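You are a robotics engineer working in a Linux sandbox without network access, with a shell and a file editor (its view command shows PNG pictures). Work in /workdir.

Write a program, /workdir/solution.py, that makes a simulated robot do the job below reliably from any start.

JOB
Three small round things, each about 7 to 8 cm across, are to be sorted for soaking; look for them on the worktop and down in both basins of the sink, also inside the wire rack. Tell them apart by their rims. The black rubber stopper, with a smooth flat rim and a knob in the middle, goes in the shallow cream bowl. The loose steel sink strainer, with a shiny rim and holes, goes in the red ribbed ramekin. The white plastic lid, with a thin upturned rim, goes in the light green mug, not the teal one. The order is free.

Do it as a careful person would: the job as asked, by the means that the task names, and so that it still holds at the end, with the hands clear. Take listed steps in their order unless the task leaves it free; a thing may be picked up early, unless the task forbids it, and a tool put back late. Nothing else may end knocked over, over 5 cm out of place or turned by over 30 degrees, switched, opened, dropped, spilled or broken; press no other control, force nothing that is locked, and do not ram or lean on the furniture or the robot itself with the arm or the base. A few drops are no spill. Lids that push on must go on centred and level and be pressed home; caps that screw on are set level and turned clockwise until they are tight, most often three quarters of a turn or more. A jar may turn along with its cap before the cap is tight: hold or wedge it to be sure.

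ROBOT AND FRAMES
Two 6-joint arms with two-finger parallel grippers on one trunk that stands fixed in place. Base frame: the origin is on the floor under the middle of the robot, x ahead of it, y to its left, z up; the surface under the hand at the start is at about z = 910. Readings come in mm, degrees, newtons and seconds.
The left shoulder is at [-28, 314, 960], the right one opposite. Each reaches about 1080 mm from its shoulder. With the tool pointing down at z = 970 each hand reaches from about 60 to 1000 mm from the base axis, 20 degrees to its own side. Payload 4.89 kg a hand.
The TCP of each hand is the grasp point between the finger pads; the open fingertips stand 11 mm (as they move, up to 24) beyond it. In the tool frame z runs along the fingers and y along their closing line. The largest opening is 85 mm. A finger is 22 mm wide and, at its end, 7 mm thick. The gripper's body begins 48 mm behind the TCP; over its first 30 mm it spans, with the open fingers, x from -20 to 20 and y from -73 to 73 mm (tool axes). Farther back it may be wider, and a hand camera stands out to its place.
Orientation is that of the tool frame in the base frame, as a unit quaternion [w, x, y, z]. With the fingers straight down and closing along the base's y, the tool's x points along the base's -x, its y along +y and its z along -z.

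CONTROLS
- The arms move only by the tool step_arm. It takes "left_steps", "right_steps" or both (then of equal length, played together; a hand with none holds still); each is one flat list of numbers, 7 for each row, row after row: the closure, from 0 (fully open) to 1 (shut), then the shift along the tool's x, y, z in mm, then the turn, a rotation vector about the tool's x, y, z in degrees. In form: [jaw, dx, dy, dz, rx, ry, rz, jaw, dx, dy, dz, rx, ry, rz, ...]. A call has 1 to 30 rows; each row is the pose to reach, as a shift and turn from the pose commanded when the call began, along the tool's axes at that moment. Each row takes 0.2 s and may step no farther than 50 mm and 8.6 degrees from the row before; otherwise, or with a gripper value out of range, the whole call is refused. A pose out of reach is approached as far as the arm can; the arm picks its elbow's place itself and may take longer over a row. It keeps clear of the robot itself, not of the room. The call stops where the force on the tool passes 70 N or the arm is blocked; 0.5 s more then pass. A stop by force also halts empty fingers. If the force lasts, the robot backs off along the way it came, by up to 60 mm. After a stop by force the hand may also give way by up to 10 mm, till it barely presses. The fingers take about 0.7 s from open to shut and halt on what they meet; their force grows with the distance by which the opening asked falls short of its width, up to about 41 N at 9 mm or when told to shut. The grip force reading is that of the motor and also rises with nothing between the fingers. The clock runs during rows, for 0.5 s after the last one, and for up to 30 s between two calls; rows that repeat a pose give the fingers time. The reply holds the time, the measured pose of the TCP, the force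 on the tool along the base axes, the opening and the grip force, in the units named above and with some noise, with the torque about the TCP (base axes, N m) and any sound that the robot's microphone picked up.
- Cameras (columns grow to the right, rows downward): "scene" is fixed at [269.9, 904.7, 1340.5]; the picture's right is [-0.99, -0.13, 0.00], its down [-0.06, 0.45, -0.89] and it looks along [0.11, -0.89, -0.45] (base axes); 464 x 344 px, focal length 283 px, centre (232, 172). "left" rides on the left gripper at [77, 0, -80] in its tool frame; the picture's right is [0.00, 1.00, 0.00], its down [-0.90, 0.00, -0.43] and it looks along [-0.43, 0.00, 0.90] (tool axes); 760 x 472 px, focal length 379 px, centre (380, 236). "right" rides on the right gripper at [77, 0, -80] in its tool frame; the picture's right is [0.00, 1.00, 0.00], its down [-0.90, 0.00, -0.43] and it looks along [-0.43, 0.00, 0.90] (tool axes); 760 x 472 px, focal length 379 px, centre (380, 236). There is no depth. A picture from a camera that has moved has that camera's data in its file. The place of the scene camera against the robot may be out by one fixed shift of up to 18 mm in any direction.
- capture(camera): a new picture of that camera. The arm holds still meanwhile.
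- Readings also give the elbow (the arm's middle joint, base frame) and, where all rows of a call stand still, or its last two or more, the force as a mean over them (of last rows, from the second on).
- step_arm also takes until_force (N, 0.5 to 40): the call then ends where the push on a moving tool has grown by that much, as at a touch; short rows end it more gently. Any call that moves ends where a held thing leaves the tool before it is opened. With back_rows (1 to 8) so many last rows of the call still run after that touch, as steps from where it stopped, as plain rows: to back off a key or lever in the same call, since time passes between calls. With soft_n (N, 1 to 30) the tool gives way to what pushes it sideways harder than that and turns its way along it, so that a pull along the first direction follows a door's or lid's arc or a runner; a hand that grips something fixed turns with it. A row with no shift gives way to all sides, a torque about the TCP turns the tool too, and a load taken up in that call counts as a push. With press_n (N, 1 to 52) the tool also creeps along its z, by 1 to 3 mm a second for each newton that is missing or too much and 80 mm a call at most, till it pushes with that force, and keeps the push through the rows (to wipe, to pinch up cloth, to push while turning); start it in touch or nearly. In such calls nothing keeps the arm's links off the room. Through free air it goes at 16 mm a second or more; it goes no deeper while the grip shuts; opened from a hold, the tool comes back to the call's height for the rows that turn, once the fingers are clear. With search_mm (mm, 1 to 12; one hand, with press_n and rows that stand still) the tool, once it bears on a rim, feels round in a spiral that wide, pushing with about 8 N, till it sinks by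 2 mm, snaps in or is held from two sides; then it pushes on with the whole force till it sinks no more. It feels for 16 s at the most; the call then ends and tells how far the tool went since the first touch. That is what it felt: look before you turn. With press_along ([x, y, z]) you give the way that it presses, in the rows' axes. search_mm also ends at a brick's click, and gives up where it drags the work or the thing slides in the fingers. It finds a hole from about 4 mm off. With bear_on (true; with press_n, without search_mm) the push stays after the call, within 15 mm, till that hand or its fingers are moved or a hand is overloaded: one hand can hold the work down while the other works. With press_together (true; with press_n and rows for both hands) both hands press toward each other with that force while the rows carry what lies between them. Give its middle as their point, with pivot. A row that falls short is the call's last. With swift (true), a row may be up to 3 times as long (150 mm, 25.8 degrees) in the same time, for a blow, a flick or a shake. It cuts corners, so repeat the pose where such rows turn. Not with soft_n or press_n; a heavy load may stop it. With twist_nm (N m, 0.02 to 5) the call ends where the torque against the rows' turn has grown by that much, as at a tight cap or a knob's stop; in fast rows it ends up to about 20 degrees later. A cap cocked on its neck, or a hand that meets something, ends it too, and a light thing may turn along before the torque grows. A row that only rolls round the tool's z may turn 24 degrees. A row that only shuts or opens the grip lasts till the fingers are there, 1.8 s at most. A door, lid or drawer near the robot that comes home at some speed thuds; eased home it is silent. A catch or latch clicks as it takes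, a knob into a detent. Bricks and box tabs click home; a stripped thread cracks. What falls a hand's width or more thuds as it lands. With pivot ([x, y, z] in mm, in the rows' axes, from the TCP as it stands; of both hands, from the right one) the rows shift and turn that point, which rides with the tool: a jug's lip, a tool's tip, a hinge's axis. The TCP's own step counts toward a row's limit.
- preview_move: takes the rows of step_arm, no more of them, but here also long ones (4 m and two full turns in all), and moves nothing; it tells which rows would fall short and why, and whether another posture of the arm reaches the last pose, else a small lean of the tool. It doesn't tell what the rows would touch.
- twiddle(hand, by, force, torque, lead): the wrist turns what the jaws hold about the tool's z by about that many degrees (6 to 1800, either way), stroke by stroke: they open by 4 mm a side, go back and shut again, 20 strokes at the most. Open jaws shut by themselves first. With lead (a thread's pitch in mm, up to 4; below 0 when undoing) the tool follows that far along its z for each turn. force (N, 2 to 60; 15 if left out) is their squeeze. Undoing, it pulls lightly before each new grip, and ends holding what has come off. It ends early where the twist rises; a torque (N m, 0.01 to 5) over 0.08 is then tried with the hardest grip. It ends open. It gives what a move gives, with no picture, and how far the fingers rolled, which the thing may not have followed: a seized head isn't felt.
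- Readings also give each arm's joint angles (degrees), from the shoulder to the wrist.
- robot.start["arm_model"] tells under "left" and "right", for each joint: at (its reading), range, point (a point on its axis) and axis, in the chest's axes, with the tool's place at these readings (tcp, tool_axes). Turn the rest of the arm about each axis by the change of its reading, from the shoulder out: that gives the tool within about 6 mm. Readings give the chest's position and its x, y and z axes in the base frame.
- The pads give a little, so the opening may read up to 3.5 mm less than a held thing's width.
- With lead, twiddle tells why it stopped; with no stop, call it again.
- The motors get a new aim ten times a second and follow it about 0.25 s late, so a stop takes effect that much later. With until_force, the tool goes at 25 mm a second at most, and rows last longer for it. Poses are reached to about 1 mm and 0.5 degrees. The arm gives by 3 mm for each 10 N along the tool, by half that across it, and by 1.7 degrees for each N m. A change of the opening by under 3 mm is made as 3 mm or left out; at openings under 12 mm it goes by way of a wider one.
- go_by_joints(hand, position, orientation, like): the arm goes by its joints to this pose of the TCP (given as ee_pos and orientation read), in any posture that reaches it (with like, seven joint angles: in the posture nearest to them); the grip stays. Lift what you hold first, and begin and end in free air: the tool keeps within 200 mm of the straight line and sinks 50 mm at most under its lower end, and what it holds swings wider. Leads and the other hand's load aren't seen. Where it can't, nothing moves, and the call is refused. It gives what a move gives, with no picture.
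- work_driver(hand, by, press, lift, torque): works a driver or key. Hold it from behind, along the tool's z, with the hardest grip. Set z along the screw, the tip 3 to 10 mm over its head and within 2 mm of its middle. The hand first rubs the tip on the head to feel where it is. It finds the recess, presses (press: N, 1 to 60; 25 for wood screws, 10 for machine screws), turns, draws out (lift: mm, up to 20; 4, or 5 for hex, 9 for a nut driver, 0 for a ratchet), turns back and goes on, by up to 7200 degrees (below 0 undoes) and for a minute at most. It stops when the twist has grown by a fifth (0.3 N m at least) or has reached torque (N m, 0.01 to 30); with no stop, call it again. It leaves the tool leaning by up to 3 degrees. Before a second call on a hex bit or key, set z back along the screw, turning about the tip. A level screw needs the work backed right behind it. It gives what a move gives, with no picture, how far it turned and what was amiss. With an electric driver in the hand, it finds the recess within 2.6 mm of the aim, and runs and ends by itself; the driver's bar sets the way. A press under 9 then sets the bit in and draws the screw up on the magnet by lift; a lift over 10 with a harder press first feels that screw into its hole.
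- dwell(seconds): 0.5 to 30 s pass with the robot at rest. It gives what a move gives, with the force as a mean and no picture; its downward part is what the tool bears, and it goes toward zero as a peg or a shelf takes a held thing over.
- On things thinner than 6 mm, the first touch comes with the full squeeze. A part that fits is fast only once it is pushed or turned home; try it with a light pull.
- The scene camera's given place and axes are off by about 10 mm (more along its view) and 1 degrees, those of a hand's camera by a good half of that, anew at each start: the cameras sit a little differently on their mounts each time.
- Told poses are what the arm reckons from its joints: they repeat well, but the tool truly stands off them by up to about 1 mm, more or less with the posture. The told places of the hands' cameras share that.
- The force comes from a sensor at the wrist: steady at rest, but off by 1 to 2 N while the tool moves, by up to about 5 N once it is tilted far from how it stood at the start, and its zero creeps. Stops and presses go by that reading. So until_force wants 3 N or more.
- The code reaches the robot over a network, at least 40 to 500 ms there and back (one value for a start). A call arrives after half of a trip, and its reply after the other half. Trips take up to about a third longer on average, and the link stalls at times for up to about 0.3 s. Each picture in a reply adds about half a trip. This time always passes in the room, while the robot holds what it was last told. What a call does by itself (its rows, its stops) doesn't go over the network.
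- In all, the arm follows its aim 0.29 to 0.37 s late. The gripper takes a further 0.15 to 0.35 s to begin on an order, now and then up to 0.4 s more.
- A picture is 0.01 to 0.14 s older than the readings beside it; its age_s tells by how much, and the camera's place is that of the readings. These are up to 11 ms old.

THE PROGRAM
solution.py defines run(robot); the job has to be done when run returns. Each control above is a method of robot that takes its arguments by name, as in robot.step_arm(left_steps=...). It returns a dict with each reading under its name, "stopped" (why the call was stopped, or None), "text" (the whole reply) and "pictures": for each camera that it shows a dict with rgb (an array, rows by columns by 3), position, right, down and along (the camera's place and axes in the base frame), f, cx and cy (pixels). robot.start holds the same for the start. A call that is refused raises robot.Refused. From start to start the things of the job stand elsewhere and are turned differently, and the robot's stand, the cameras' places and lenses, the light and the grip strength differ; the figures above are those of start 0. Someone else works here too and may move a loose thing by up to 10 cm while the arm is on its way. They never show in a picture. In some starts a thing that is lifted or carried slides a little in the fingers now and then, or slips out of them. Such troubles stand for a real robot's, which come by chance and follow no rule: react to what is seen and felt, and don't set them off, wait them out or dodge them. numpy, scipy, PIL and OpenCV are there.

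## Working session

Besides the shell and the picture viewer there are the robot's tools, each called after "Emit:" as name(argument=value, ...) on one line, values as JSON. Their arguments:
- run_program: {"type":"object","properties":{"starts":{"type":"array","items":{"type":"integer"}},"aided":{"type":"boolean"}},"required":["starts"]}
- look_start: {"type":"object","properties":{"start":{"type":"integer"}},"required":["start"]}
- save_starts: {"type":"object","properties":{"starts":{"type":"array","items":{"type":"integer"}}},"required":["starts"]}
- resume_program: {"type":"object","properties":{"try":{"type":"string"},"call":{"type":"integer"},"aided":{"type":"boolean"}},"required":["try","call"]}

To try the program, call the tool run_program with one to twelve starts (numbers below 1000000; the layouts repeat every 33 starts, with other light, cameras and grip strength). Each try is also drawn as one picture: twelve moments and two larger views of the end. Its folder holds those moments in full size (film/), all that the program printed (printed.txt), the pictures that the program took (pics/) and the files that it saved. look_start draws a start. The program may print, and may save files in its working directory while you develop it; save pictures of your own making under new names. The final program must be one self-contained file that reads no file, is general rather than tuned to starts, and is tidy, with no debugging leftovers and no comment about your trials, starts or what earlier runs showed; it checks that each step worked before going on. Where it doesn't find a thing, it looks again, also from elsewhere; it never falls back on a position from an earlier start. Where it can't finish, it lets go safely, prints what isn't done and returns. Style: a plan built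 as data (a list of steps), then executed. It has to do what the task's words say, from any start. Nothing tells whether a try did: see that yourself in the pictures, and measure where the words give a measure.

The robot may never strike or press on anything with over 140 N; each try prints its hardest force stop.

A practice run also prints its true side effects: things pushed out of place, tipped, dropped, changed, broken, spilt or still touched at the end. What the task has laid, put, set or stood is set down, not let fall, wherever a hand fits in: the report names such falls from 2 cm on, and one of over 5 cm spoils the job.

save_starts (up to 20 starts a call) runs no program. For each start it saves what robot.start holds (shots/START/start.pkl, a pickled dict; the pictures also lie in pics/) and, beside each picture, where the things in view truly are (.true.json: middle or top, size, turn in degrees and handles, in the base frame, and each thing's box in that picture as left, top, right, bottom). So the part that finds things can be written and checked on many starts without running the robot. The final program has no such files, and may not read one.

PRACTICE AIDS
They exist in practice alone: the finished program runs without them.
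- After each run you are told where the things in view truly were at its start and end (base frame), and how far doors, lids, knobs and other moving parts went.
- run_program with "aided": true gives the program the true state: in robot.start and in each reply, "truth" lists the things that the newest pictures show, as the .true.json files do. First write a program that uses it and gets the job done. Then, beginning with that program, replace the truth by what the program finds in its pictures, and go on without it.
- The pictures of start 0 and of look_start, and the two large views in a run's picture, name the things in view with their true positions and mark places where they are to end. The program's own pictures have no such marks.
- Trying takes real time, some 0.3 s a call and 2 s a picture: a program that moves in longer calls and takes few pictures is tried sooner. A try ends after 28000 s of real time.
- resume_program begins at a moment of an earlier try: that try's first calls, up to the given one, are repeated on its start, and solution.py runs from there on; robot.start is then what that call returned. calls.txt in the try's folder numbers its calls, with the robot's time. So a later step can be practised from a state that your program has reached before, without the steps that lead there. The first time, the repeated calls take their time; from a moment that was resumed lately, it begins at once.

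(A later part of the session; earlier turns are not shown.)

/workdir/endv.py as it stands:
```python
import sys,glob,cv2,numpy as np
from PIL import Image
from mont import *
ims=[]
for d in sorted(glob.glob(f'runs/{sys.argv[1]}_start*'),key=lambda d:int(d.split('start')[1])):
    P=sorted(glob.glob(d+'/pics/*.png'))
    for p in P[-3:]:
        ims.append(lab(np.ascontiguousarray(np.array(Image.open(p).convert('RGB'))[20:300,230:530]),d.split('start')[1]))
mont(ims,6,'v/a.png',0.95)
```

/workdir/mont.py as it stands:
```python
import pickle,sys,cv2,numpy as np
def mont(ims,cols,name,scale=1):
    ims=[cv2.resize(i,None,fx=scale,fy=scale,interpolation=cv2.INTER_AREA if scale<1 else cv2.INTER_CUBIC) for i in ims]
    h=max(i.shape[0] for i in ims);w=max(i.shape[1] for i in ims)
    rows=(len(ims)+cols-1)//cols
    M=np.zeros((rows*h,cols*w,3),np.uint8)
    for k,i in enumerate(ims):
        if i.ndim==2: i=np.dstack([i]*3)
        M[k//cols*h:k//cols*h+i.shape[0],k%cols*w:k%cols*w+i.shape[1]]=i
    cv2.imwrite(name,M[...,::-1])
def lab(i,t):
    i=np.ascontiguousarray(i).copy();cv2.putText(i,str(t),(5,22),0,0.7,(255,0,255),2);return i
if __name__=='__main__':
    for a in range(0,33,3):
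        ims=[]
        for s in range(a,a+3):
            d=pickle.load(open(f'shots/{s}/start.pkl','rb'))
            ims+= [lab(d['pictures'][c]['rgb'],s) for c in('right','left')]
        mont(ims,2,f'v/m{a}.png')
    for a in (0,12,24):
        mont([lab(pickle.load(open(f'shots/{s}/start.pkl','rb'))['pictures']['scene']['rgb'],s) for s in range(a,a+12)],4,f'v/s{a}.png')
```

View /workdir/v/a.png

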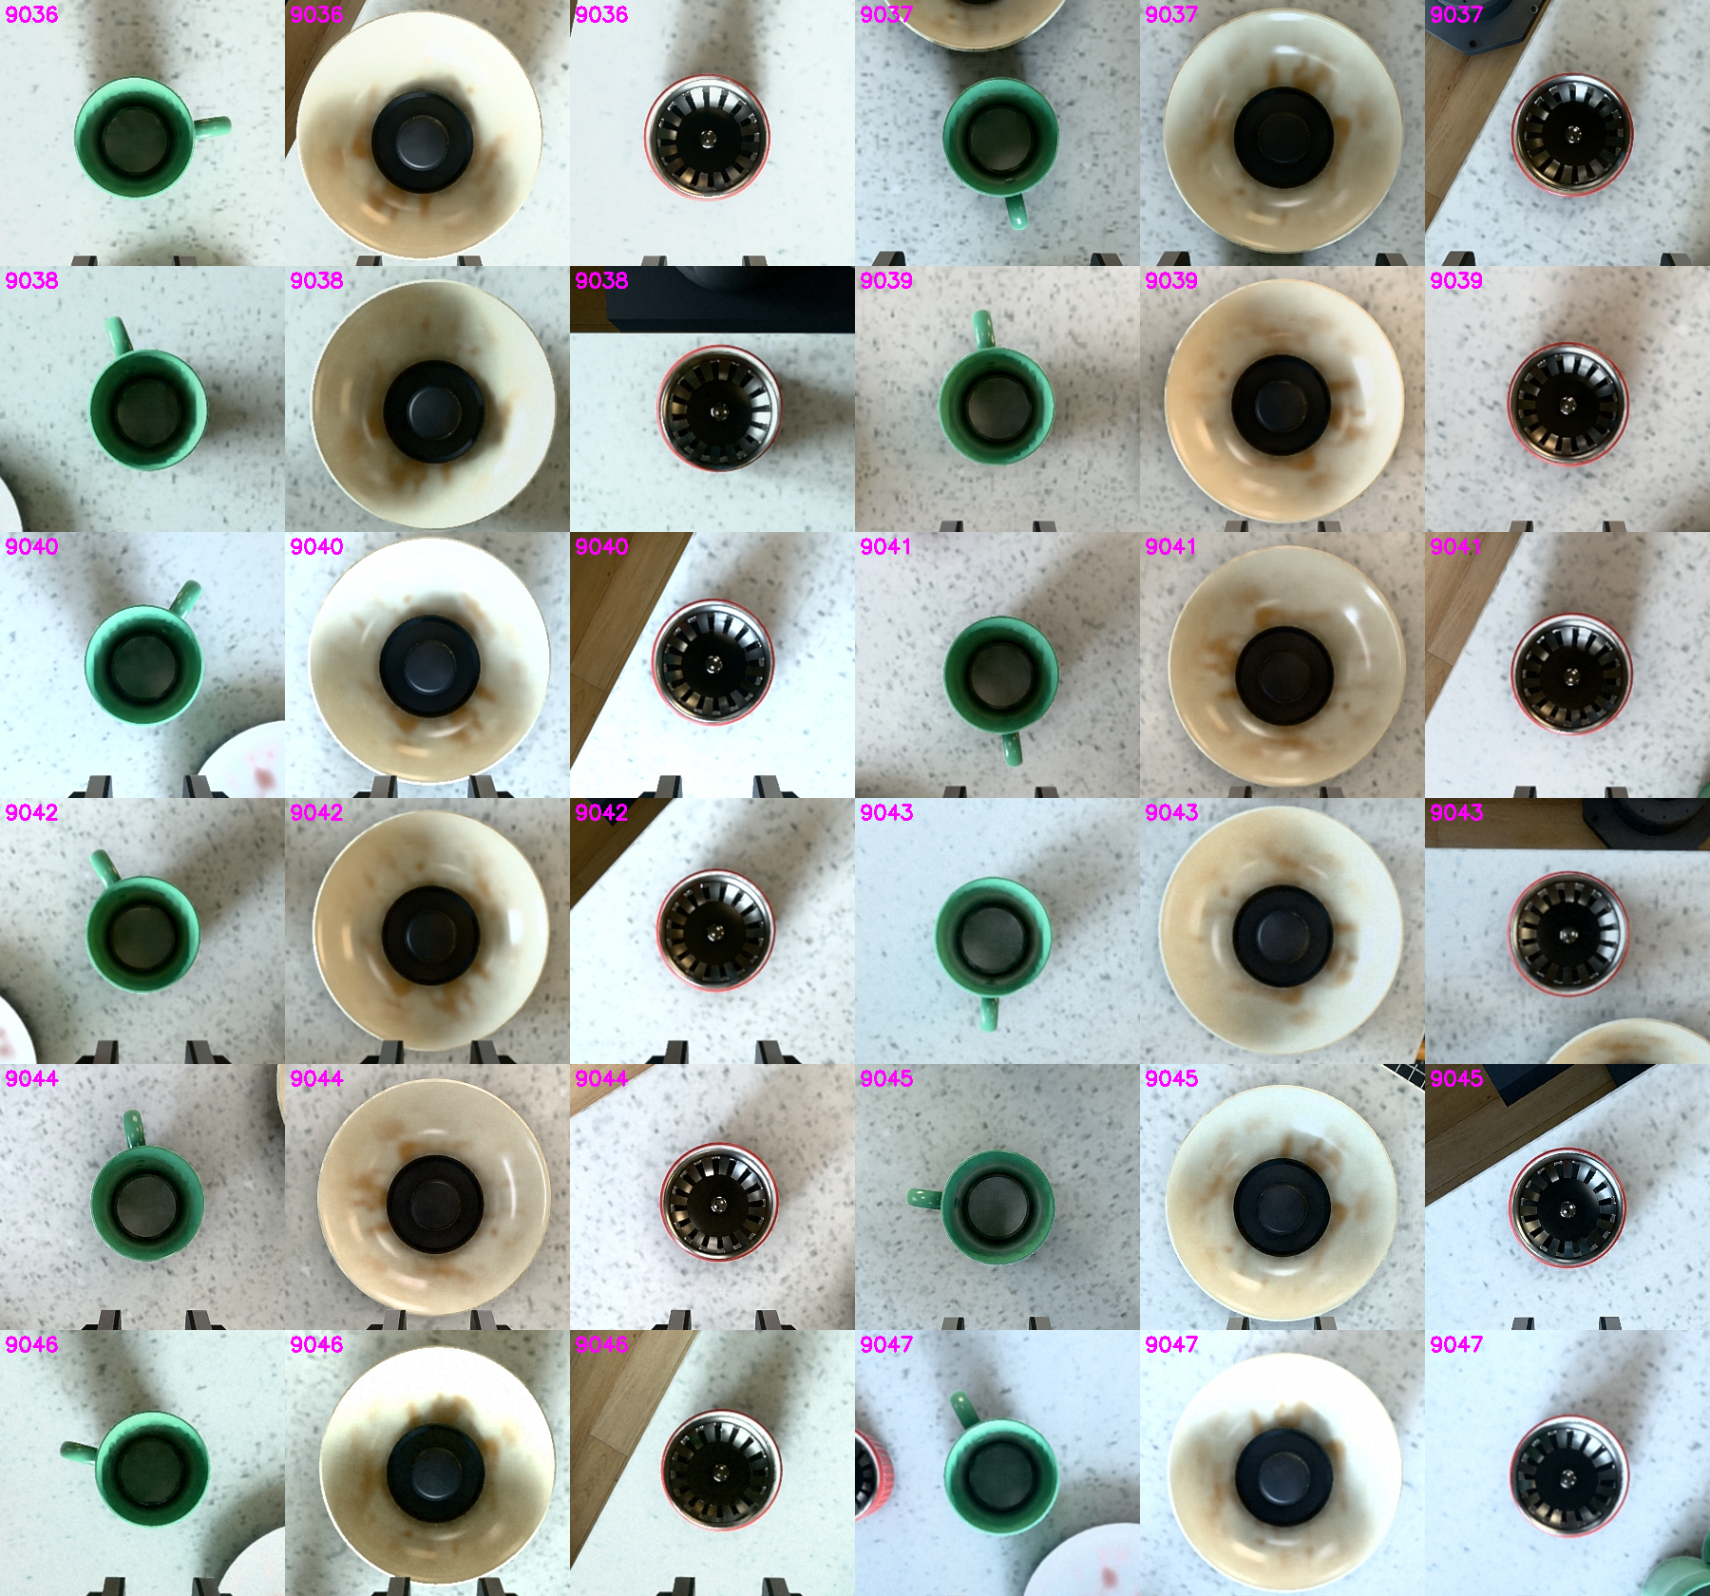

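Emit:
run_program(starts=[9048,9049,9050,9051,9052,9053,9054,9055,9056,9057,9058,9059])

```text
start 9048: the program ran to its end; ended at 552 s after 152 calls; force stops 0; side effects: none; picture: runs/058_start9048/film.png
truly, at the start (base frame, mm): sink stopper middle [958.0, 345.0, 650.0], turned 155.0 degrees; cream bowl middle [795.0, -487.0, 932.0], turned -10.0 degrees; sink strainer middle [837.0, -27.0, 671.0], turned -90.0 degrees; ramekin middle [568.0, -461.0, 933.0], turned -22.0 degrees; plastic lid middle [718.0, -174.0, 915.0], turned -170.0 degrees; green mug middle [880.0, -651.0, 955.0], turned -4.0 degrees
truly, at the end (base frame, mm): sink stopper middle [795.0, -486.0, 929.0], turned 71.0 degrees; cream bowl middle [795.0, -487.0, 932.0], turned -10.0 degrees; sink strainer middle [568.0, -461.0, 951.0], turned -134.0 degrees; ramekin middle [568.0, -461.0, 933.0], turned -22.0 degrees; green mug middle [880.0, -651.0, 955.0], turned -4.0 degrees
truly, parts that move: dishwasher program dial turns from 0 (shut) to 240 (open) degrees: 0 at the start, 0 to 0 on the way, 0 at the end; tap lever turns from 0 (shut) to 30 (open) degrees: -0 at the start, -0 to -0 on the way, -0 at the end; temperature collar turns from 0 (shut) to 90 (open) degrees: -0 at the start, -0 to -0 on the way, -0 at the end; tap spout turns from 0 (shut) to 60 (open) degrees: 0 at the start, 0 to 0 on the way, 0 at the end; soap pump slides from 0 (shut) to 13 (open) mm: -0 at the start, -0 to -0 on the way, -0 at the end; grinding plate turns from 0 (shut) to 360 (open) degrees: 0 at the start, 0 to 0 on the way, 0 at the end
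the fingers missed the sink stopper
the sink stopper had to be drawn away from the wall
the plastic lid is in the light green mug
the sink stopper is in the cream bowl
the sink strainer is in the red ramekin

start 9049: the program ran to its end; ended at 377 s after 108 calls; force stops 0; side effects: none; picture: runs/058_start9049/film.png
truly, at the start (base frame, mm): sink stopper middle [850.0, 426.0, 650.0], turned 153.0 degrees; cream bowl middle [780.0, -251.0, 932.0], turned 18.0 degrees; sink strainer middle [787.0, 23.0, 671.0], turned -90.0 degrees; ramekin middle [584.0, -531.0, 933.0], turned -64.0 degrees; plastic lid middle [498.0, -91.0, 915.0], turned 176.0 degrees; green mug middle [748.0, -605.0, 955.0], turned 114.0 degrees
truly, at the end (base frame, mm): sink stopper middle [784.0, -255.0, 929.0], turned 108.0 degrees; cream bowl middle [780.0, -251.0, 932.0], turned 18.0 degrees; sink strainer middle [584.0, -533.0, 951.0], turned -151.0 degrees; ramekin middle [584.0, -532.0, 933.0], turned -64.0 degrees; green mug middle [748.0, -605.0, 955.0], turned 114.0 degrees
truly, parts that move: dishwasher program dial turns from 0 (shut) to 240 (open) degrees: 0 at the start, 0 to 0 on the way, 0 at the end; tap lever turns from 0 (shut) to 30 (open) degrees: -0 at the start, -0 to -0 on the way, -0 at the end; temperature collar turns from 0 (shut) to 90 (open) degrees: -0 at the start, -0 to -0 on the way, -0 at the end; tap spout turns from 0 (shut) to 60 (open) degrees: 0 at the start, 0 to 0 on the way, 0 at the end; soap pump slides from 0 (shut) to 13 (open) mm: -0 at the start, -0 to -0 on the way, -0 at the end; grinding plate turns from 0 (shut) to 360 (open) degrees: 0 at the start, 0 to 0 on the way, 0 at the end
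the plastic lid is in the light green mug
the sink stopper is in the cream bowl
the sink strainer is in the red ramekin

start 9050: the program ran to its end; ended at 320 s after 91 calls; force stops 0; side effects: none; picture: runs/058_start9050/film.png
truly, at the start (base frame, mm): sink stopper middle [897.0, 542.0, 650.0], turned -106.0 degrees; cream bowl middle [817.0, -259.0, 932.0], turned -109.0 degrees; sink strainer middle [837.0, 23.0, 671.0], turned -90.0 degrees; ramekin middle [509.0, -339.0, 933.0], turned -86.0 degrees; plastic lid middle [649.0, -116.0, 915.0], turned -68.0 degrees; green mug middle [729.0, -554.0, 955.0], turned 150.0 degrees
truly, at the end (base frame, mm): sink stopper middle [818.0, -259.0, 929.0], turned 165.0 degrees; cream bowl middle [817.0, -259.0, 932.0], turned -109.0 degrees; sink strainer middle [509.0, -340.0, 951.0], turned -75.0 degrees; ramekin middle [509.0, -339.0, 933.0], turned -85.0 degrees; green mug middle [730.0, -554.0, 955.0], turned 150.0 degrees
truly, parts that move: dishwasher program dial turns from 0 (shut) to 240 (open) degrees: 0 at the start, 0 to 0 on the way, 0 at the end; tap lever turns from 0 (shut) to 30 (open) degrees: -0 at the start, -0 to -0 on the way, -0 at the end; temperature collar turns from 0 (shut) to 90 (open) degrees: -0 at the start, -0 to -0 on the way, -0 at the end; tap spout turns from 0 (shut) to 60 (open) degrees: 0 at the start, 0 to 0 on the way, 0 at the end; grinding plate turns from 0 (shut) to 360 (open) degrees: 0 at the start, 0 to 0 on the way, 0 at the end; right sink cupboard door turns from 0 (shut) to 108 (open) degrees: 0 at the start, 0 to 0 on the way, 0 at the end
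the plastic lid is in the light green mug
the sink stopper is in the cream bowl
the sink strainer is in the red ramekin

start 9051: the program ran to its end; ended at 362 s after 95 calls; force stops 0; side effects: none; picture: runs/058_start9051/film.png
truly, at the start (base frame, mm): sink stopper middle [755.0, 848.0, 650.0], turned 104.0 degrees; cream bowl middle [819.0, -64.0, 932.0], turned -87.0 degrees; sink strainer middle [737.0, 273.0, 671.0], turned -90.0 degrees; ramekin middle [442.0, -199.0, 933.0], turned -162.0 degrees; plastic lid middle [382.0, 322.0, 915.0], turned 127.0 degrees; green mug middle [606.0, -64.0, 955.0], turned 171.0 degrees
truly, at the end (base frame, mm): cream bowl middle [819.0, -64.0, 932.0], turned -87.0 degrees; sink strainer middle [442.0, -199.0, 951.0], turned -135.0 degrees; ramekin middle [442.0, -199.0, 933.0], turned -162.0 degrees; green mug middle [606.0, -64.0, 955.0], turned 171.0 degrees
truly, parts that move: disposer button slides from 0 (shut) to 5 (open) mm: -0 at the start, -0 to -0 on the way, -0 at the end; tap lever turns from 0 (shut) to 30 (open) degrees: -0 at the start, -0 to -0 on the way, -0 at the end; temperature collar turns from 0 (shut) to 90 (open) degrees: -0 at the start, -0 to -0 on the way, -0 at the end; tap spout turns from 0 (shut) to 60 (open) degrees: 0 at the start, 0 to 0 on the way, 0 at the end; soap pump slides from 0 (shut) to 13 (open) mm: -0 at the start, -0 to -0 on the way, -0 at the end; grinding plate turns from 0 (shut) to 360 (open) degrees: 0 at the start, 0 to 0 on the way, 0 at the end
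the plastic lid is in the light green mug
the sink stopper is in the cream bowl
the sink strainer is in the red ramekin

start 9052: the program ran to its end; ended at 403 s after 109 calls; force stops 0; side effects: none; picture: runs/058_start9052/film.png
truly, at the start (base frame, mm): sink stopper middle [703.0, 441.0, 650.0], turned 128.0 degrees; cream bowl middle [653.0, -298.0, 932.0], turned 45.0 degrees; sink strainer middle [787.0, -27.0, 671.0], turned -90.0 degrees; ramekin middle [559.0, -499.0, 933.0], turned 120.0 degrees; plastic lid middle [444.0, -96.0, 915.0], turned 57.0 degrees; green mug middle [865.0, -297.0, 955.0], turned -8.0 degrees
truly, at the end (base frame, mm): sink stopper middle [654.0, -301.0, 929.0], turned -59.0 degrees; cream bowl middle [653.0, -298.0, 932.0], turned 45.0 degrees; sink strainer middle [559.0, -501.0, 951.0], turned -151.0 degrees; ramekin middle [559.0, -499.0, 933.0], turned 120.0 degrees; green mug middle [865.0, -297.0, 955.0], turned -8.0 degrees
truly, parts that move: disposer button slides from 0 (shut) to 5 (open) mm: -0 at the start, -0 to -0 on the way, -0 at the end; tap lever turns from 0 (shut) to 30 (open) degrees: -0 at the start, -0 to -0 on the way, -0 at the end; temperature collar turns from 0 (shut) to 90 (open) degrees: -0 at the start, -0 to -0 on the way, -0 at the end; tap spout turns from 0 (shut) to 60 (open) degrees: 0 at the start, 0 to 0 on the way, 0 at the end; soap pump slides from 0 (shut) to 13 (open) mm: -0 at the start, -0 to -0 on the way, -0 at the end; grinding plate turns from 0 (shut) to 360 (open) degrees: 0 at the start, 0 to 0 on the way, 0 at the end
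the fingers missed the plastic lid
the plastic lid is in the light green mug
the sink stopper is in the cream bowl
the sink strainer is in the red ramekin

start 9053: the program ran to its end; ended at 428 s after 112 calls; force stops 0; side effects: none; picture: runs/058_start9053/film.png
truly, at the start (base frame, mm): sink stopper middle [859.0, 467.0, 650.0], turned 111.0 degrees; cream bowl middle [803.0, -391.0, 932.0], turned 14.0 degrees; sink strainer middle [837.0, -27.0, 671.0], turned -90.0 degrees; ramekin middle [571.0, -407.0, 933.0], turned 30.0 degrees; plastic lid middle [704.0, -172.0, 915.0], turned -176.0 degrees; green mug middle [733.0, -613.0, 955.0], turned 43.0 degrees
truly, at the end (base frame, mm): sink stopper middle [802.0, -390.0, 929.0], turned 35.0 degrees; cream bowl middle [803.0, -391.0, 932.0], turned 14.0 degrees; sink strainer middle [572.0, -409.0, 951.0], turned -137.0 degrees; ramekin middle [571.0, -407.0, 933.0], turned 30.0 degrees; green mug middle [733.0, -613.0, 955.0], turned 43.0 degrees
truly, parts that move: dishwasher program dial turns from 0 (shut) to 240 (open) degrees: 0 at the start, 0 to 0 on the way, 0 at the end; tap lever turns from 0 (shut) to 30 (open) degrees: -0 at the start, -0 to -0 on the way, -0 at the end; temperature collar turns from 0 (shut) to 90 (open) degrees: -0 at the start, -0 to -0 on the way, -0 at the end; tap spout turns from 0 (shut) to 60 (open) degrees: 0 at the start, 0 to 0 on the way, 0 at the end; grinding plate turns from 0 (shut) to 360 (open) degrees: 0 at the start, 0 to 0 on the way, 0 at the end; left sink cupboard door turns from 0 (shut) to 108 (open) degrees: 0 at the start, 0 to 0 on the way, 0 at the end; right sink cupboard door turns from 0 (shut) to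 108 (open) degrees: 0 at the start, 0 to 0 on the way, 0 at the end
the plastic lid is in the light green mug
the sink stopper is in the cream bowl
the sink strainer is in the red ramekin

start 9054: the program ran to its end; ended at 353 s after 109 calls; force stops 0; side effects: none; picture: runs/058_start9054/film.png
truly, at the start (base frame, mm): sink stopper middle [578.0, 435.0, 650.0], turned 67.0 degrees; cream bowl middle [486.0, -170.0, 932.0], turned -90.0 degrees; sink strainer middle [638.0, 73.0, 671.0], turned -90.0 degrees; ramekin middle [331.0, -394.0, 933.0], turned 28.0 degrees; plastic lid middle [307.0, -171.0, 915.0], turned 44.0 degrees; green mug middle [606.0, -396.0, 955.0], turned -146.0 degrees; tap spout middle [780.0, 388.0, 1233.0], turned to 0.0 degrees (shut 0.0, open 60.0); juice glass middle [800.0, -410.0, 956.0], turned -90.0 degrees
truly, at the end (base frame, mm): sink stopper middle [487.0, -172.0, 929.0], turned -3.0 degrees; cream bowl middle [486.0, -170.0, 932.0], turned -90.0 degrees; sink strainer middle [336.0, -393.0, 951.0], turned -137.0 degrees; ramekin middle [333.0, -394.0, 933.0], turned 29.0 degrees; plastic lid middle [621.0, -388.0, 922.0], turned 7.0 degrees; green mug middle [606.0, -396.0, 955.0], turned -146.0 degrees
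truly, parts that move: tap spout turns from 0 (shut) to 60 (open) degrees: 0 at the start, 0 to 0 on the way, 0 at the end; tap lever turns from 0 (shut) to 30 (open) degrees: -0 at the start, -0 to -0 on the way, -0 at the end; temperature collar turns from 0 (shut) to 90 (open) degrees: -0 at the start, -0 to -0 on the way, -0 at the end; grinding plate turns from 0 (shut) to 360 (open) degrees: 0 at the start, 0 to 0 on the way, 0 at the end; disposer button slides from 0 (shut) to 5 (open) mm: -0 at the start, -0 to -0 on the way, -0 at the end
the fingers missed the sink stopper
the sink strainer slipped out of the fingers
the plastic lid is in the light green mug
the sink stopper is in the cream bowl
the sink strainer is in the red ramekin

start 9055: the program ran to its end; ended at 386 s after 108 calls; force stops 0; side effects: none; picture: runs/058_start9055/film.png
truly, at the start (base frame, mm): sink stopper middle [312.0, 952.0, 650.0], turned -147.0 degrees; cream bowl middle [747.0, 159.0, 932.0], turned -128.0 degrees; sink strainer middle [646.0, 609.0, 671.0], turned -45.0 degrees; ramekin middle [1001.0, -24.0, 933.0], turned 1.0 degrees; plastic lid middle [862.0, 49.0, 915.0], turned -141.0 degrees; green mug middle [1045.0, 211.0, 955.0], turned -53.0 degrees; tap spout middle [525.0, 932.0, 1233.0], turned to 0.0 degrees (shut 0.0, open 60.0)
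truly, at the end (base frame, mm): sink stopper middle [747.0, 159.0, 929.0], turned 124.0 degrees; cream bowl middle [747.0, 159.0, 932.0], turned -128.0 degrees; sink strainer middle [1004.0, -23.0, 951.0], turned -62.0 degrees; ramekin middle [1001.0, -23.0, 933.0], turned 2.0 degrees; green mug middle [1045.0, 211.0, 955.0], turned -53.0 degrees
truly, parts that move: tap spout turns from 0 (shut) to 60 (open) degrees: 0 at the start, 0 to 0 on the way, 0 at the end; tap lever turns from 0 (shut) to 30 (open) degrees: -0 at the start, -0 to -0 on the way, -0 at the end; temperature collar turns from 0 (shut) to 90 (open) degrees: -0 at the start, -0 to -0 on the way, -0 at the end; grinding plate turns from 0 (shut) to 360 (open) degrees: 0 at the start, 0 to 0 on the way, 0 at the end; left sink cupboard door turns from 0 (shut) to 108 (open) degrees: 0 at the start, 0 to 0 on the way, 0 at the end
the plastic lid is in the light green mug
the sink stopper is in the cream bowl
the sink strainer is in the red ramekin

start 9056: the program ran to its end; ended at 385 s after 106 calls; force stops 0; side effects: none; picture: runs/058_start9056/film.png
truly, at the start (base frame, mm): sink stopper middle [829.0, 388.0, 650.0], turned 31.0 degrees; cream bowl middle [800.0, -271.0, 932.0], turned -90.0 degrees; sink strainer middle [887.0, -77.0, 671.0], turned -90.0 degrees; ramekin middle [552.0, -517.0, 933.0], turned -178.0 degrees; plastic lid middle [557.0, -234.0, 915.0], turned 105.0 degrees; green mug middle [993.0, -398.0, 955.0], turned -25.0 degrees
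truly, at the end (base frame, mm): sink stopper middle [801.0, -273.0, 929.0], turned -135.0 degrees; cream bowl middle [800.0, -271.0, 932.0], turned -90.0 degrees; sink strainer middle [553.0, -519.0, 951.0], turned -155.0 degrees; ramekin middle [552.0, -518.0, 933.0], turned -179.0 degrees; green mug middle [993.0, -398.0, 955.0], turned -25.0 degrees
truly, parts that move: tap lever turns from 0 (shut) to 30 (open) degrees: -0 at the start, -0 to -0 on the way, -0 at the end; temperature collar turns from 0 (shut) to 90 (open) degrees: -0 at the start, -0 to -0 on the way, -0 at the end; tap spout turns from 0 (shut) to 60 (open) degrees: 0 at the start, 0 to 0 on the way, 0 at the end; soap pump slides from 0 (shut) to 13 (open) mm: -0 at the start, -0 to -0 on the way, -0 at the end; disposer button slides from 0 (shut) to 5 (open) mm: -0 at the start, -0 to -0 on the way, -0 at the end; grinding plate turns from 0 (shut) to 360 (open) degrees: 0 at the start, 0 to 0 on the way, 0 at the end
the plastic lid is in the light green mug
the sink stopper is in the cream bowl
the sink strainer is in the red ramekin

start 9057: the program ran to its end; ended at 405 s after 119 calls; force stops 0; side effects: none; picture: runs/058_start9057/film.png
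truly, at the start (base frame, mm): sink stopper middle [776.0, 430.0, 650.0], turned 92.0 degrees; cream bowl middle [825.0, -358.0, 932.0], turned 147.0 degrees; sink strainer middle [837.0, -27.0, 671.0], turned -90.0 degrees; ramekin middle [631.0, -560.0, 933.0], turned 77.0 degrees; plastic lid middle [573.0, -228.0, 915.0], turned -128.0 degrees; green mug middle [855.0, -609.0, 955.0], turned -131.0 degrees
truly, at the end (base frame, mm): sink stopper middle [825.0, -358.0, 929.0], turned -45.0 degrees; cream bowl middle [825.0, -358.0, 932.0], turned 147.0 degrees; sink strainer middle [631.0, -560.0, 951.0], turned -124.0 degrees; ramekin middle [631.0, -560.0, 933.0], turned 77.0 degrees; green mug middle [855.0, -609.0, 955.0], turned -131.0 degrees
truly, parts that move: dishwasher program dial turns from 0 (shut) to 240 (open) degrees: 0 at the start, 0 to 0 on the way, 0 at the end; tap lever turns from 0 (shut) to 30 (open) degrees: -0 at the start, -0 to -0 on the way, -0 at the end; temperature collar turns from 0 (shut) to 90 (open) degrees: -0 at the start, -0 to -0 on the way, -0 at the end; tap spout turns from 0 (shut) to 60 (open) degrees: 0 at the start, 0 to 0 on the way, 0 at the end; soap pump slides from 0 (shut) to 13 (open) mm: -0 at the start, -0 to -0 on the way, -0 at the end; grinding plate turns from 0 (shut) to 360 (open) degrees: 0 at the start, 0 to 0 on the way, 0 at the end; disposer button slides from 0 (shut) to 5 (open) mm: -0 at the start, -0 to -0 on the way, -0 at the end
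the fingers missed the plastic lid
the plastic lid is in the light green mug
the sink stopper is in the cream bowl
the sink strainer is in the red ramekin

start 9058: the program ran to its end; ended at 374 s after 107 calls; force stops 0; side effects: none; picture: runs/058_start9058/film.png
truly, at the start (base frame, mm): sink stopper middle [313.0, 964.0, 650.0], turned 33.0 degrees; cream bowl middle [827.0, 349.0, 932.0], turned 54.0 degrees; sink strainer middle [647.0, 608.0, 671.0], turned -45.0 degrees; ramekin middle [743.0, 91.0, 933.0], turned -54.0 degrees; plastic lid middle [624.0, 187.0, 915.0], turned -117.0 degrees; green mug middle [900.0, 46.0, 955.0], turned 68.0 degrees; tap spout middle [525.0, 932.0, 1233.0], turned to 0.0 degrees (shut 0.0, open 60.0); tap lever middle [679.0, 917.0, 1109.0], turned to -0.0 degrees (shut 0.0, open 30.0)
truly, at the end (base frame, mm): sink stopper middle [828.0, 350.0, 929.0], turned -26.0 degrees; cream bowl middle [827.0, 349.0, 932.0], turned 54.0 degrees; sink strainer middle [744.0, 91.0, 951.0], turned -92.0 degrees; ramekin middle [743.0, 91.0, 933.0], turned -54.0 degrees; plastic lid middle [891.0, 30.0, 922.0], turned -134.0 degrees; green mug middle [900.0, 47.0, 955.0], turned 68.0 degrees
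truly, parts that move: tap spout turns from 0 (shut) to 60 (open) degrees: 0 at the start, 0 to 0 on the way, 0 at the end; tap lever turns from 0 (shut) to 30 (open) degrees: -0 at the start, -0 to -0 on the way, -0 at the end; temperature collar turns from 0 (shut) to 90 (open) degrees: -0 at the start, -0 to -0 on the way, -0 at the end; soap pump slides from 0 (shut) to 13 (open) mm: -0 at the start, -0 to -0 on the way, -0 at the end; grinding plate turns from 0 (shut) to 360 (open) degrees: 0 at the start, 0 to 0 on the way, 0 at the end; left sink cupboard door turns from 0 (shut) to 108 (open) degrees: 0 at the start, 0 to 0 on the way, 0 at the end; right sink cupboard door turns from 0 (shut) to 108 (open) degrees: 0 at the start, 0 to 0 on the way, 0 at the end
the fingers missed the plastic lid
the sink stopper slipped out of the fingers
the plastic lid is in the light green mug
the sink stopper is in the cream bowl
the sink strainer is in the red ramekin

start 9059: the program ran to its end; ended at 334 s after 95 calls; force stops 0; side effects: none; picture: runs/058_start9059/film.png
truly, at the start (base frame, mm): sink stopper middle [828.0, 832.0, 650.0], turned 75.0 degrees; cream bowl middle [700.0, 28.0, 932.0], turned -90.0 degrees; sink strainer middle [788.0, 223.0, 671.0], turned -90.0 degrees; ramekin middle [559.0, -181.0, 933.0], turned -75.0 degrees; plastic lid middle [481.0, 251.0, 915.0], turned -14.0 degrees; green mug middle [923.0, -149.0, 955.0], turned 11.0 degrees
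truly, at the end (base frame, mm): sink stopper middle [702.0, 29.0, 929.0], turned 15.0 degrees; cream bowl middle [700.0, 28.0, 932.0], turned -90.0 degrees; sink strainer middle [560.0, -180.0, 951.0], turned -120.0 degrees; ramekin middle [559.0, -181.0, 933.0], turned -75.0 degrees; green mug middle [923.0, -149.0, 955.0], turned 11.0 degrees
truly, parts that move: dishwasher program dial turns from 0 (shut) to 240 (open) degrees: 0 at the start, 0 to 0 on the way, 0 at the end; tap lever turns from 0 (shut) to 30 (open) degrees: -0 at the start, -0 to -0 on the way, -0 at the end; tap spout turns from 0 (shut) to 60 (open) degrees: 0 at the start, 0 to 0 on the way, 0 at the end; disposer button slides from 0 (shut) to 5 (open) mm: -0 at the start, -0 to -0 on the way, -0 at the end; grinding plate turns from 0 (shut) to 360 (open) degrees: 0 at the start, 0 to 0 on the way, 0 at the end; right sink cupboard door turns from 0 (shut) to 108 (open) degrees: 0 at the start, 0 to 0 on the way, 0 at the end
the plastic lid is in the light green mug
the sink stopper is in the cream bowl
the sink strainer is in the red ramekin
```

Emit:
run_program(starts=[9060,9061,9062,9063,9064,9065,9066,9067,9068])

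```text
start 9060: the program ran to its end; ended at 323 s after 93 calls; force stops 0; side effects: none; picture: runs/059_start9060/film.png
truly, at the start (base frame, mm): sink stopper middle [759.0, 399.0, 650.0], turned 0.0 degrees; cream bowl middle [600.0, -138.0, 932.0], turned -90.0 degrees; sink strainer middle [688.0, 23.0, 671.0], turned -90.0 degrees; ramekin middle [445.0, -338.0, 933.0], turned -103.0 degrees; plastic lid middle [463.0, -117.0, 915.0], turned -80.0 degrees; green mug middle [588.0, -325.0, 955.0], turned 116.0 degrees; tap spout middle [830.0, 338.0, 1233.0], turned to 0.0 degrees (shut 0.0, open 60.0)
truly, at the end (base frame, mm): sink stopper middle [601.0, -138.0, 929.0], turned -45.0 degrees; cream bowl middle [600.0, -138.0, 932.0], turned -90.0 degrees; sink strainer middle [447.0, -341.0, 951.0], turned -104.0 degrees; ramekin middle [445.0, -338.0, 933.0], turned -103.0 degrees; plastic lid middle [595.0, -342.0, 922.0], turned -112.0 degrees; green mug middle [588.0, -325.0, 955.0], turned 116.0 degrees
truly, parts that move: tap spout turns from 0 (shut) to 60 (open) degrees: 0 at the start, 0 to 0 on the way, 0 at the end; tap lever turns from 0 (shut) to 30 (open) degrees: -0 at the start, -0 to -0 on the way, -0 at the end; temperature collar turns from 0 (shut) to 90 (open) degrees: -0 at the start, -0 to -0 on the way, -0 at the end; soap pump slides from 0 (shut) to 13 (open) mm: -0 at the start, -0 to -0 on the way, -0 at the end; disposer button slides from 0 (shut) to 5 (open) mm: -0 at the start, -0 to -0 on the way, -0 at the end; grinding plate turns from 0 (shut) to 360 (open) degrees: 0 at the start, 0 to 0 on the way, 0 at the end
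the plastic lid is in the light green mug
the sink stopper is in the cream bowl
the sink strainer is in the red ramekin

start 9061: the program ran to its end; ended at 460 s after 114 calls; force stops 0; side effects: none; picture: runs/059_start9061/film.png
truly, at the start (base frame, mm): sink stopper middle [815.0, 206.0, 650.0], turned 127.0 degrees; cream bowl middle [813.0, -425.0, 932.0], turned 149.0 degrees; sink strainer middle [787.0, -177.0, 671.0], turned -90.0 degrees; ramekin middle [583.0, -842.0, 933.0], turned -103.0 degrees; plastic lid middle [544.0, -582.0, 915.0], turned 144.0 degrees; green mug middle [766.0, -808.0, 955.0], turned 167.0 degrees
truly, at the end (base frame, mm): sink stopper middle [813.0, -424.0, 929.0], turned 88.0 degrees; cream bowl middle [813.0, -425.0, 932.0], turned 149.0 degrees; sink strainer middle [585.0, -842.0, 951.0], turned -90.0 degrees; ramekin middle [584.0, -842.0, 933.0], turned -102.0 degrees; green mug middle [766.0, -808.0, 955.0], turned 167.0 degrees
truly, parts that move: tap spout turns from 0 (shut) to 60 (open) degrees: 0 at the start, 0 to 0 on the way, 0 at the end; tap lever turns from 0 (shut) to 30 (open) degrees: -0 at the start, -0 to -0 on the way, -0 at the end; soap pump slides from 0 (shut) to 13 (open) mm: -0 at the start, -0 to -0 on the way, -0 at the end; grinding plate turns from 0 (shut) to 360 (open) degrees: 0 at the start, 0 to 0 on the way, 0 at the end; disposer button slides from 0 (shut) to 5 (open) mm: -0 at the start, -0 to -0 on the way, -0 at the end
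the plastic lid is in the light green mug
the sink stopper is in the cream bowl
the sink strainer is in the red ramekin

start 9062: the program ran to its end; ended at 344 s after 98 calls; force stops 0; side effects: none; picture: runs/059_start9062/film.png
truly, at the start (base frame, mm): sink stopper middle [831.0, 894.0, 650.0], turned -11.0 degrees; cream bowl middle [877.0, 14.0, 932.0], turned -10.0 degrees; sink strainer middle [787.0, 323.0, 671.0], turned -90.0 degrees; ramekin middle [460.0, -126.0, 933.0], turned -1.0 degrees; plastic lid middle [561.0, 181.0, 915.0], turned -154.0 degrees; green mug middle [605.0, -318.0, 955.0], turned -50.0 degrees; dishwasher program dial middle [433.0, -115.0, 777.0], turned to 0.0 degrees (shut 0.0, open 240.0)
truly, at the end (base frame, mm): sink stopper middle [880.0, 15.0, 929.0], turned -87.0 degrees; cream bowl middle [877.0, 14.0, 932.0], turned -10.0 degrees; sink strainer middle [461.0, -125.0, 951.0], turned -134.0 degrees; ramekin middle [461.0, -126.0, 933.0], turned -1.0 degrees; plastic lid middle [594.0, -305.0, 922.0], turned 161.0 degrees; green mug middle [605.0, -318.0, 955.0], turned -50.0 degrees
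truly, parts that move: dishwasher program dial turns from 0 (shut) to 240 (open) degrees: 0 at the start, 0 to 0 on the way, 0 at the end; tap lever turns from 0 (shut) to 30 (open) degrees: -0 at the start, -0 to -0 on the way, -0 at the end; tap spout turns from 0 (shut) to 60 (open) degrees: 0 at the start, 0 to 0 on the way, 0 at the end; grinding plate turns from 0 (shut) to 360 (open) degrees: 0 at the start, 0 to 0 on the way, 0 at the end; disposer button slides from 0 (shut) to 5 (open) mm: -0 at the start, -0 to -0 on the way, -0 at the end; right sink cupboard door turns from 0 (shut) to 108 (open) degrees: 0 at the start, 0 to 0 on the way, 0 at the end
the plastic lid is in the light green mug
the sink stopper is in the cream bowl
the sink strainer is in the red ramekin

start 9063: the program ran to its end; ended at 343 s after 101 calls; force stops 0; side effects: none; picture: runs/059_start9063/film.png
truly, at the start (base frame, mm): sink stopper middle [900.0, 483.0, 650.0], turned 173.0 degrees; cream bowl middle [669.0, -273.0, 932.0], turned -86.0 degrees; sink strainer middle [787.0, -27.0, 671.0], turned -90.0 degrees; ramekin middle [604.0, -716.0, 933.0], turned -134.0 degrees; plastic lid middle [510.0, -347.0, 915.0], turned 122.0 degrees; green mug middle [699.0, -519.0, 955.0], turned -15.0 degrees
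truly, at the end (base frame, mm): sink stopper middle [669.0, -272.0, 929.0], turned 103.0 degrees; cream bowl middle [669.0, -273.0, 932.0], turned -86.0 degrees; sink strainer middle [604.0, -716.0, 951.0], turned -135.0 degrees; ramekin middle [604.0, -716.0, 933.0], turned -134.0 degrees; green mug middle [699.0, -519.0, 955.0], turned -15.0 degrees
truly, parts that move: dishwasher program dial turns from 0 (shut) to 240 (open) degrees: 0 at the start, 0 to 0 on the way, 0 at the end; tap lever turns from 0 (shut) to 30 (open) degrees: -0 at the start, -0 to -0 on the way, -0 at the end; temperature collar turns from 0 (shut) to 90 (open) degrees: -0 at the start, -0 to -0 on the way, -0 at the end; tap spout turns from 0 (shut) to 60 (open) degrees: 0 at the start, 0 to 0 on the way, 0 at the end; soap pump slides from 0 (shut) to 13 (open) mm: -0 at the start, -0 to -0 on the way, -0 at the end; grinding plate turns from 0 (shut) to 360 (open) degrees: 0 at the start, 0 to 0 on the way, 0 at the end; disposer button slides from 0 (shut) to 5 (open) mm: -0 at the start, -0 to -0 on the way, -0 at the end
the plastic lid is in the light green mug
the sink stopper is in the cream bowl
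the sink strainer is in the red ramekin

start 9064: the program ran to its end; ended at 463 s after 123 calls; force stops 0; side effects: none; picture: runs/059_start9064/film.png
truly, at the start (base frame, mm): sink stopper middle [749.0, 313.0, 650.0], turned -40.0 degrees; cream bowl middle [806.0, -389.0, 932.0], turned 80.0 degrees; sink strainer middle [787.0, -77.0, 671.0], turned -90.0 degrees; ramekin middle [491.0, -530.0, 933.0], turned -41.0 degrees; plastic lid middle [436.0, -18.0, 915.0], turned 19.0 degrees; green mug middle [745.0, -601.0, 955.0], turned -121.0 degrees
truly, at the end (base frame, mm): sink stopper middle [807.0, -391.0, 929.0], turned -103.0 degrees; cream bowl middle [806.0, -389.0, 932.0], turned 80.0 degrees; sink strainer middle [491.0, -531.0, 951.0], turned -89.0 degrees; ramekin middle [491.0, -530.0, 933.0], turned -41.0 degrees; green mug middle [745.0, -601.0, 955.0], turned -121.0 degrees
truly, parts that move: tap lever turns from 0 (shut) to 30 (open) degrees: -0 at the start, -0 to -0 on the way, -0 at the end; temperature collar turns from 0 (shut) to 90 (open) degrees: -0 at the start, -0 to -0 on the way, -0 at the end; tap spout turns from 0 (shut) to 60 (open) degrees: 0 at the start, 0 to 0 on the way, 0 at the end; soap pump slides from 0 (shut) to 13 (open) mm: -0 at the start, -0 to -0 on the way, -0 at the end; grinding plate turns from 0 (shut) to 360 (open) degrees: 0 at the start, 0 to 0 on the way, 0 at the end; disposer button slides from 0 (shut) to 5 (open) mm: -0 at the start, -0 to -0 on the way, -0 at the end
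the fingers missed the sink strainer
the plastic lid is in the light green mug
the sink stopper is in the cream bowl
the sink strainer is in the red ramekin

start 9065: the program ran to its end; ended at 348 s after 100 calls; force stops 0; side effects: none; picture: runs/059_start9065/film.png
truly, at the start (base frame, mm): sink stopper middle [501.0, 358.0, 650.0], turned 51.0 degrees; cream bowl middle [550.0, -227.0, 932.0], turned -90.0 degrees; sink strainer middle [637.0, -27.0, 671.0], turned -90.0 degrees; ramekin middle [328.0, -473.0, 933.0], turned 101.0 degrees; plastic lid middle [340.0, -74.0, 915.0], turned -58.0 degrees; green mug middle [509.0, -434.0, 955.0], turned 111.0 degrees
truly, at the end (base frame, mm): sink stopper middle [548.0, -228.0, 929.0], turned 21.0 degrees; cream bowl middle [550.0, -227.0, 932.0], turned -90.0 degrees; sink strainer middle [329.0, -475.0, 951.0], turned -165.0 degrees; ramekin middle [328.0, -474.0, 933.0], turned 101.0 degrees; plastic lid middle [517.0, -452.0, 922.0], turned -116.0 degrees; green mug middle [509.0, -434.0, 955.0], turned 111.0 degrees
truly, parts that move: tap lever turns from 0 (shut) to 30 (open) degrees: -0 at the start, -0 to -0 on the way, -0 at the end; temperature collar turns from 0 (shut) to 90 (open) degrees: -0 at the start, -0 to -0 on the way, -0 at the end; tap spout turns from 0 (shut) to 60 (open) degrees: 0 at the start, 0 to 0 on the way, 0 at the end; grinding plate turns from 0 (shut) to 360 (open) degrees: 0 at the start, 0 to 0 on the way, 0 at the end; left sink cupboard door turns from 0 (shut) to 108 (open) degrees: 0 at the start, 0 to 0 on the way, 0 at the end; right sink cupboard door turns from 0 (shut) to 108 (open) degrees: 0 at the start, 0 to 0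 on the way, 0 at the end
the plastic lid is in the light green mug
the sink stopper is in the cream bowl
the sink strainer is in the red ramekin

start 9066: the program ran to its end; ended at 352 s after 103 calls; force stops 0; side effects: none; picture: runs/059_start9066/film.png
truly, at the start (base frame, mm): sink stopper middle [716.0, 624.0, 650.0], turned -163.0 degrees; cream bowl middle [748.0, -165.0, 932.0], turned -108.0 degrees; sink strainer middle [738.0, 73.0, 671.0], turned -90.0 degrees; ramekin middle [465.0, -616.0, 933.0], turned 142.0 degrees; plastic lid middle [418.0, -79.0, 915.0], turned 174.0 degrees; green mug middle [609.0, -413.0, 955.0], turned 128.0 degrees
truly, at the end (base frame, mm): sink stopper middle [747.0, -162.0, 929.0], turned 95.0 degrees; cream bowl middle [748.0, -165.0, 932.0], turned -108.0 degrees; sink strainer middle [466.0, -617.0, 951.0], turned -180.0 degrees; ramekin middle [466.0, -616.0, 933.0], turned 143.0 degrees; plastic lid middle [620.0, -426.0, 922.0], turned 120.0 degrees; green mug middle [609.0, -413.0, 955.0], turned 128.0 degrees
truly, parts that move: tap lever turns from 0 (shut) to 30 (open) degrees: -0 at the start, -0 to -0 on the way, -0 at the end; temperature collar turns from 0 (shut) to 90 (open) degrees: -0 at the start, -0 to -0 on the way, -0 at the end; tap spout turns from 0 (shut) to 60 (open) degrees: 0 at the start, 0 to 0 on the way, 0 at the end; soap pump slides from 0 (shut) to 13 (open) mm: -0 at the start, -0 to -0 on the way, -0 at the end; grinding plate turns from 0 (shut) to 360 (open) degrees: 0 at the start, 0 to 0 on the way, 0 at the end; disposer button slides from 0 (shut) to 5 (open) mm: -0 at the start, -0 to -0 on the way, -0 at the end
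the plastic lid is in the light green mug
the sink stopper is in the cream bowl
the sink strainer is in the red ramekin

start 9067: the program ran to its end; ended at 360 s after 100 calls; force stops 0; side effects: none; picture: runs/059_start9067/film.png
truly, at the start (base frame, mm): sink stopper middle [503.0, 345.0, 650.0], turned -146.0 degrees; cream bowl middle [618.0, -318.0, 932.0], turned 41.0 degrees; sink strainer middle [637.0, -27.0, 671.0], turned -90.0 degrees; ramekin middle [324.0, -524.0, 933.0], turned -93.0 degrees; plastic lid middle [334.0, -137.0, 915.0], turned 86.0 degrees; green mug middle [613.0, -536.0, 955.0], turned -80.0 degrees
truly, at the end (base frame, mm): sink stopper middle [618.0, -318.0, 929.0], turned -175.0 degrees; cream bowl middle [618.0, -318.0, 932.0], turned 41.0 degrees; sink strainer middle [325.0, -525.0, 951.0], turned -179.0 degrees; ramekin middle [324.0, -524.0, 933.0], turned -93.0 degrees; plastic lid middle [611.0, -519.0, 922.0], turned 41.0 degrees; green mug middle [613.0, -536.0, 955.0], turned -80.0 degrees
truly, parts that move: disposer button slides from 0 (shut) to 5 (open) mm: -0 at the start, -0 to -0 on the way, -0 at the end; tap lever turns from 0 (shut) to 30 (open) degrees: -0 at the start, -0 to -0 on the way, -0 at the end; temperature collar turns from 0 (shut) to 90 (open) degrees: -0 at the start, -0 to -0 on the way, -0 at the end; tap spout turns from 0 (shut) to 60 (open) degrees: 0 at the start, 0 to 0 on the way, 0 at the end; soap pump slides from 0 (shut) to 13 (open) mm: -0 at the start, -0 to -0 on the way, -0 at the end; grinding plate turns from 0 (shut) to 360 (open) degrees: 0 at the start, 0 to 0 on the way, 0 at the end
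the plastic lid is in the light green mug
the sink stopper is in the cream bowl
the sink strainer is in the red ramekin

start 9068: the program ran to its end; ended at 374 s after 114 calls; force stops 0; side effects: none; picture: runs/059_start9068/film.png
truly, at the start (base frame, mm): sink stopper middle [640.0, 380.0, 650.0], turned 53.0 degrees; cream bowl middle [676.0, -235.0, 932.0], turned -27.0 degrees; sink strainer middle [687.0, 23.0, 671.0], turned -90.0 degrees; ramekin middle [337.0, -511.0, 933.0], turned 103.0 degrees; plastic lid middle [504.0, -447.0, 915.0], turned -134.0 degrees; green mug middle [666.0, -519.0, 955.0], turned -91.0 degrees
truly, at the end (base frame, mm): sink stopper middle [676.0, -236.0, 929.0], turned 56.0 degrees; cream bowl middle [676.0, -235.0, 932.0], turned -27.0 degrees; sink strainer middle [339.0, -512.0, 951.0], turned -77.0 degrees; ramekin middle [337.0, -512.0, 933.0], turned 103.0 degrees; green mug middle [666.0, -519.0, 955.0], turned -91.0 degrees
truly, parts that move: tap lever turns from 0 (shut) to 30 (open) degrees: -0 at the start, -0 to -0 on the way, -0 at the end; temperature collar turns from 0 (shut) to 90 (open) degrees: -0 at the start, -0 to -0 on the way, -0 at the end; tap spout turns from 0 (shut) to 60 (open) degrees: 0 at the start, 0 to 0 on the way, 0 at the end; grinding plate turns from 0 (shut) to 360 (open) degrees: 0 at the start, 0 to 0 on the way, 0 at the end
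the sink stopper slipped out of the fingers
the plastic lid is in the light green mug
the sink stopper is in the cream bowl
the sink strainer is in the red ramekin
```

```bash
cd /workdir && md5sum solution.py && python3 endv.py 058
```

```text
61c68e69ab101862873cf4548afef741  solution.py
```

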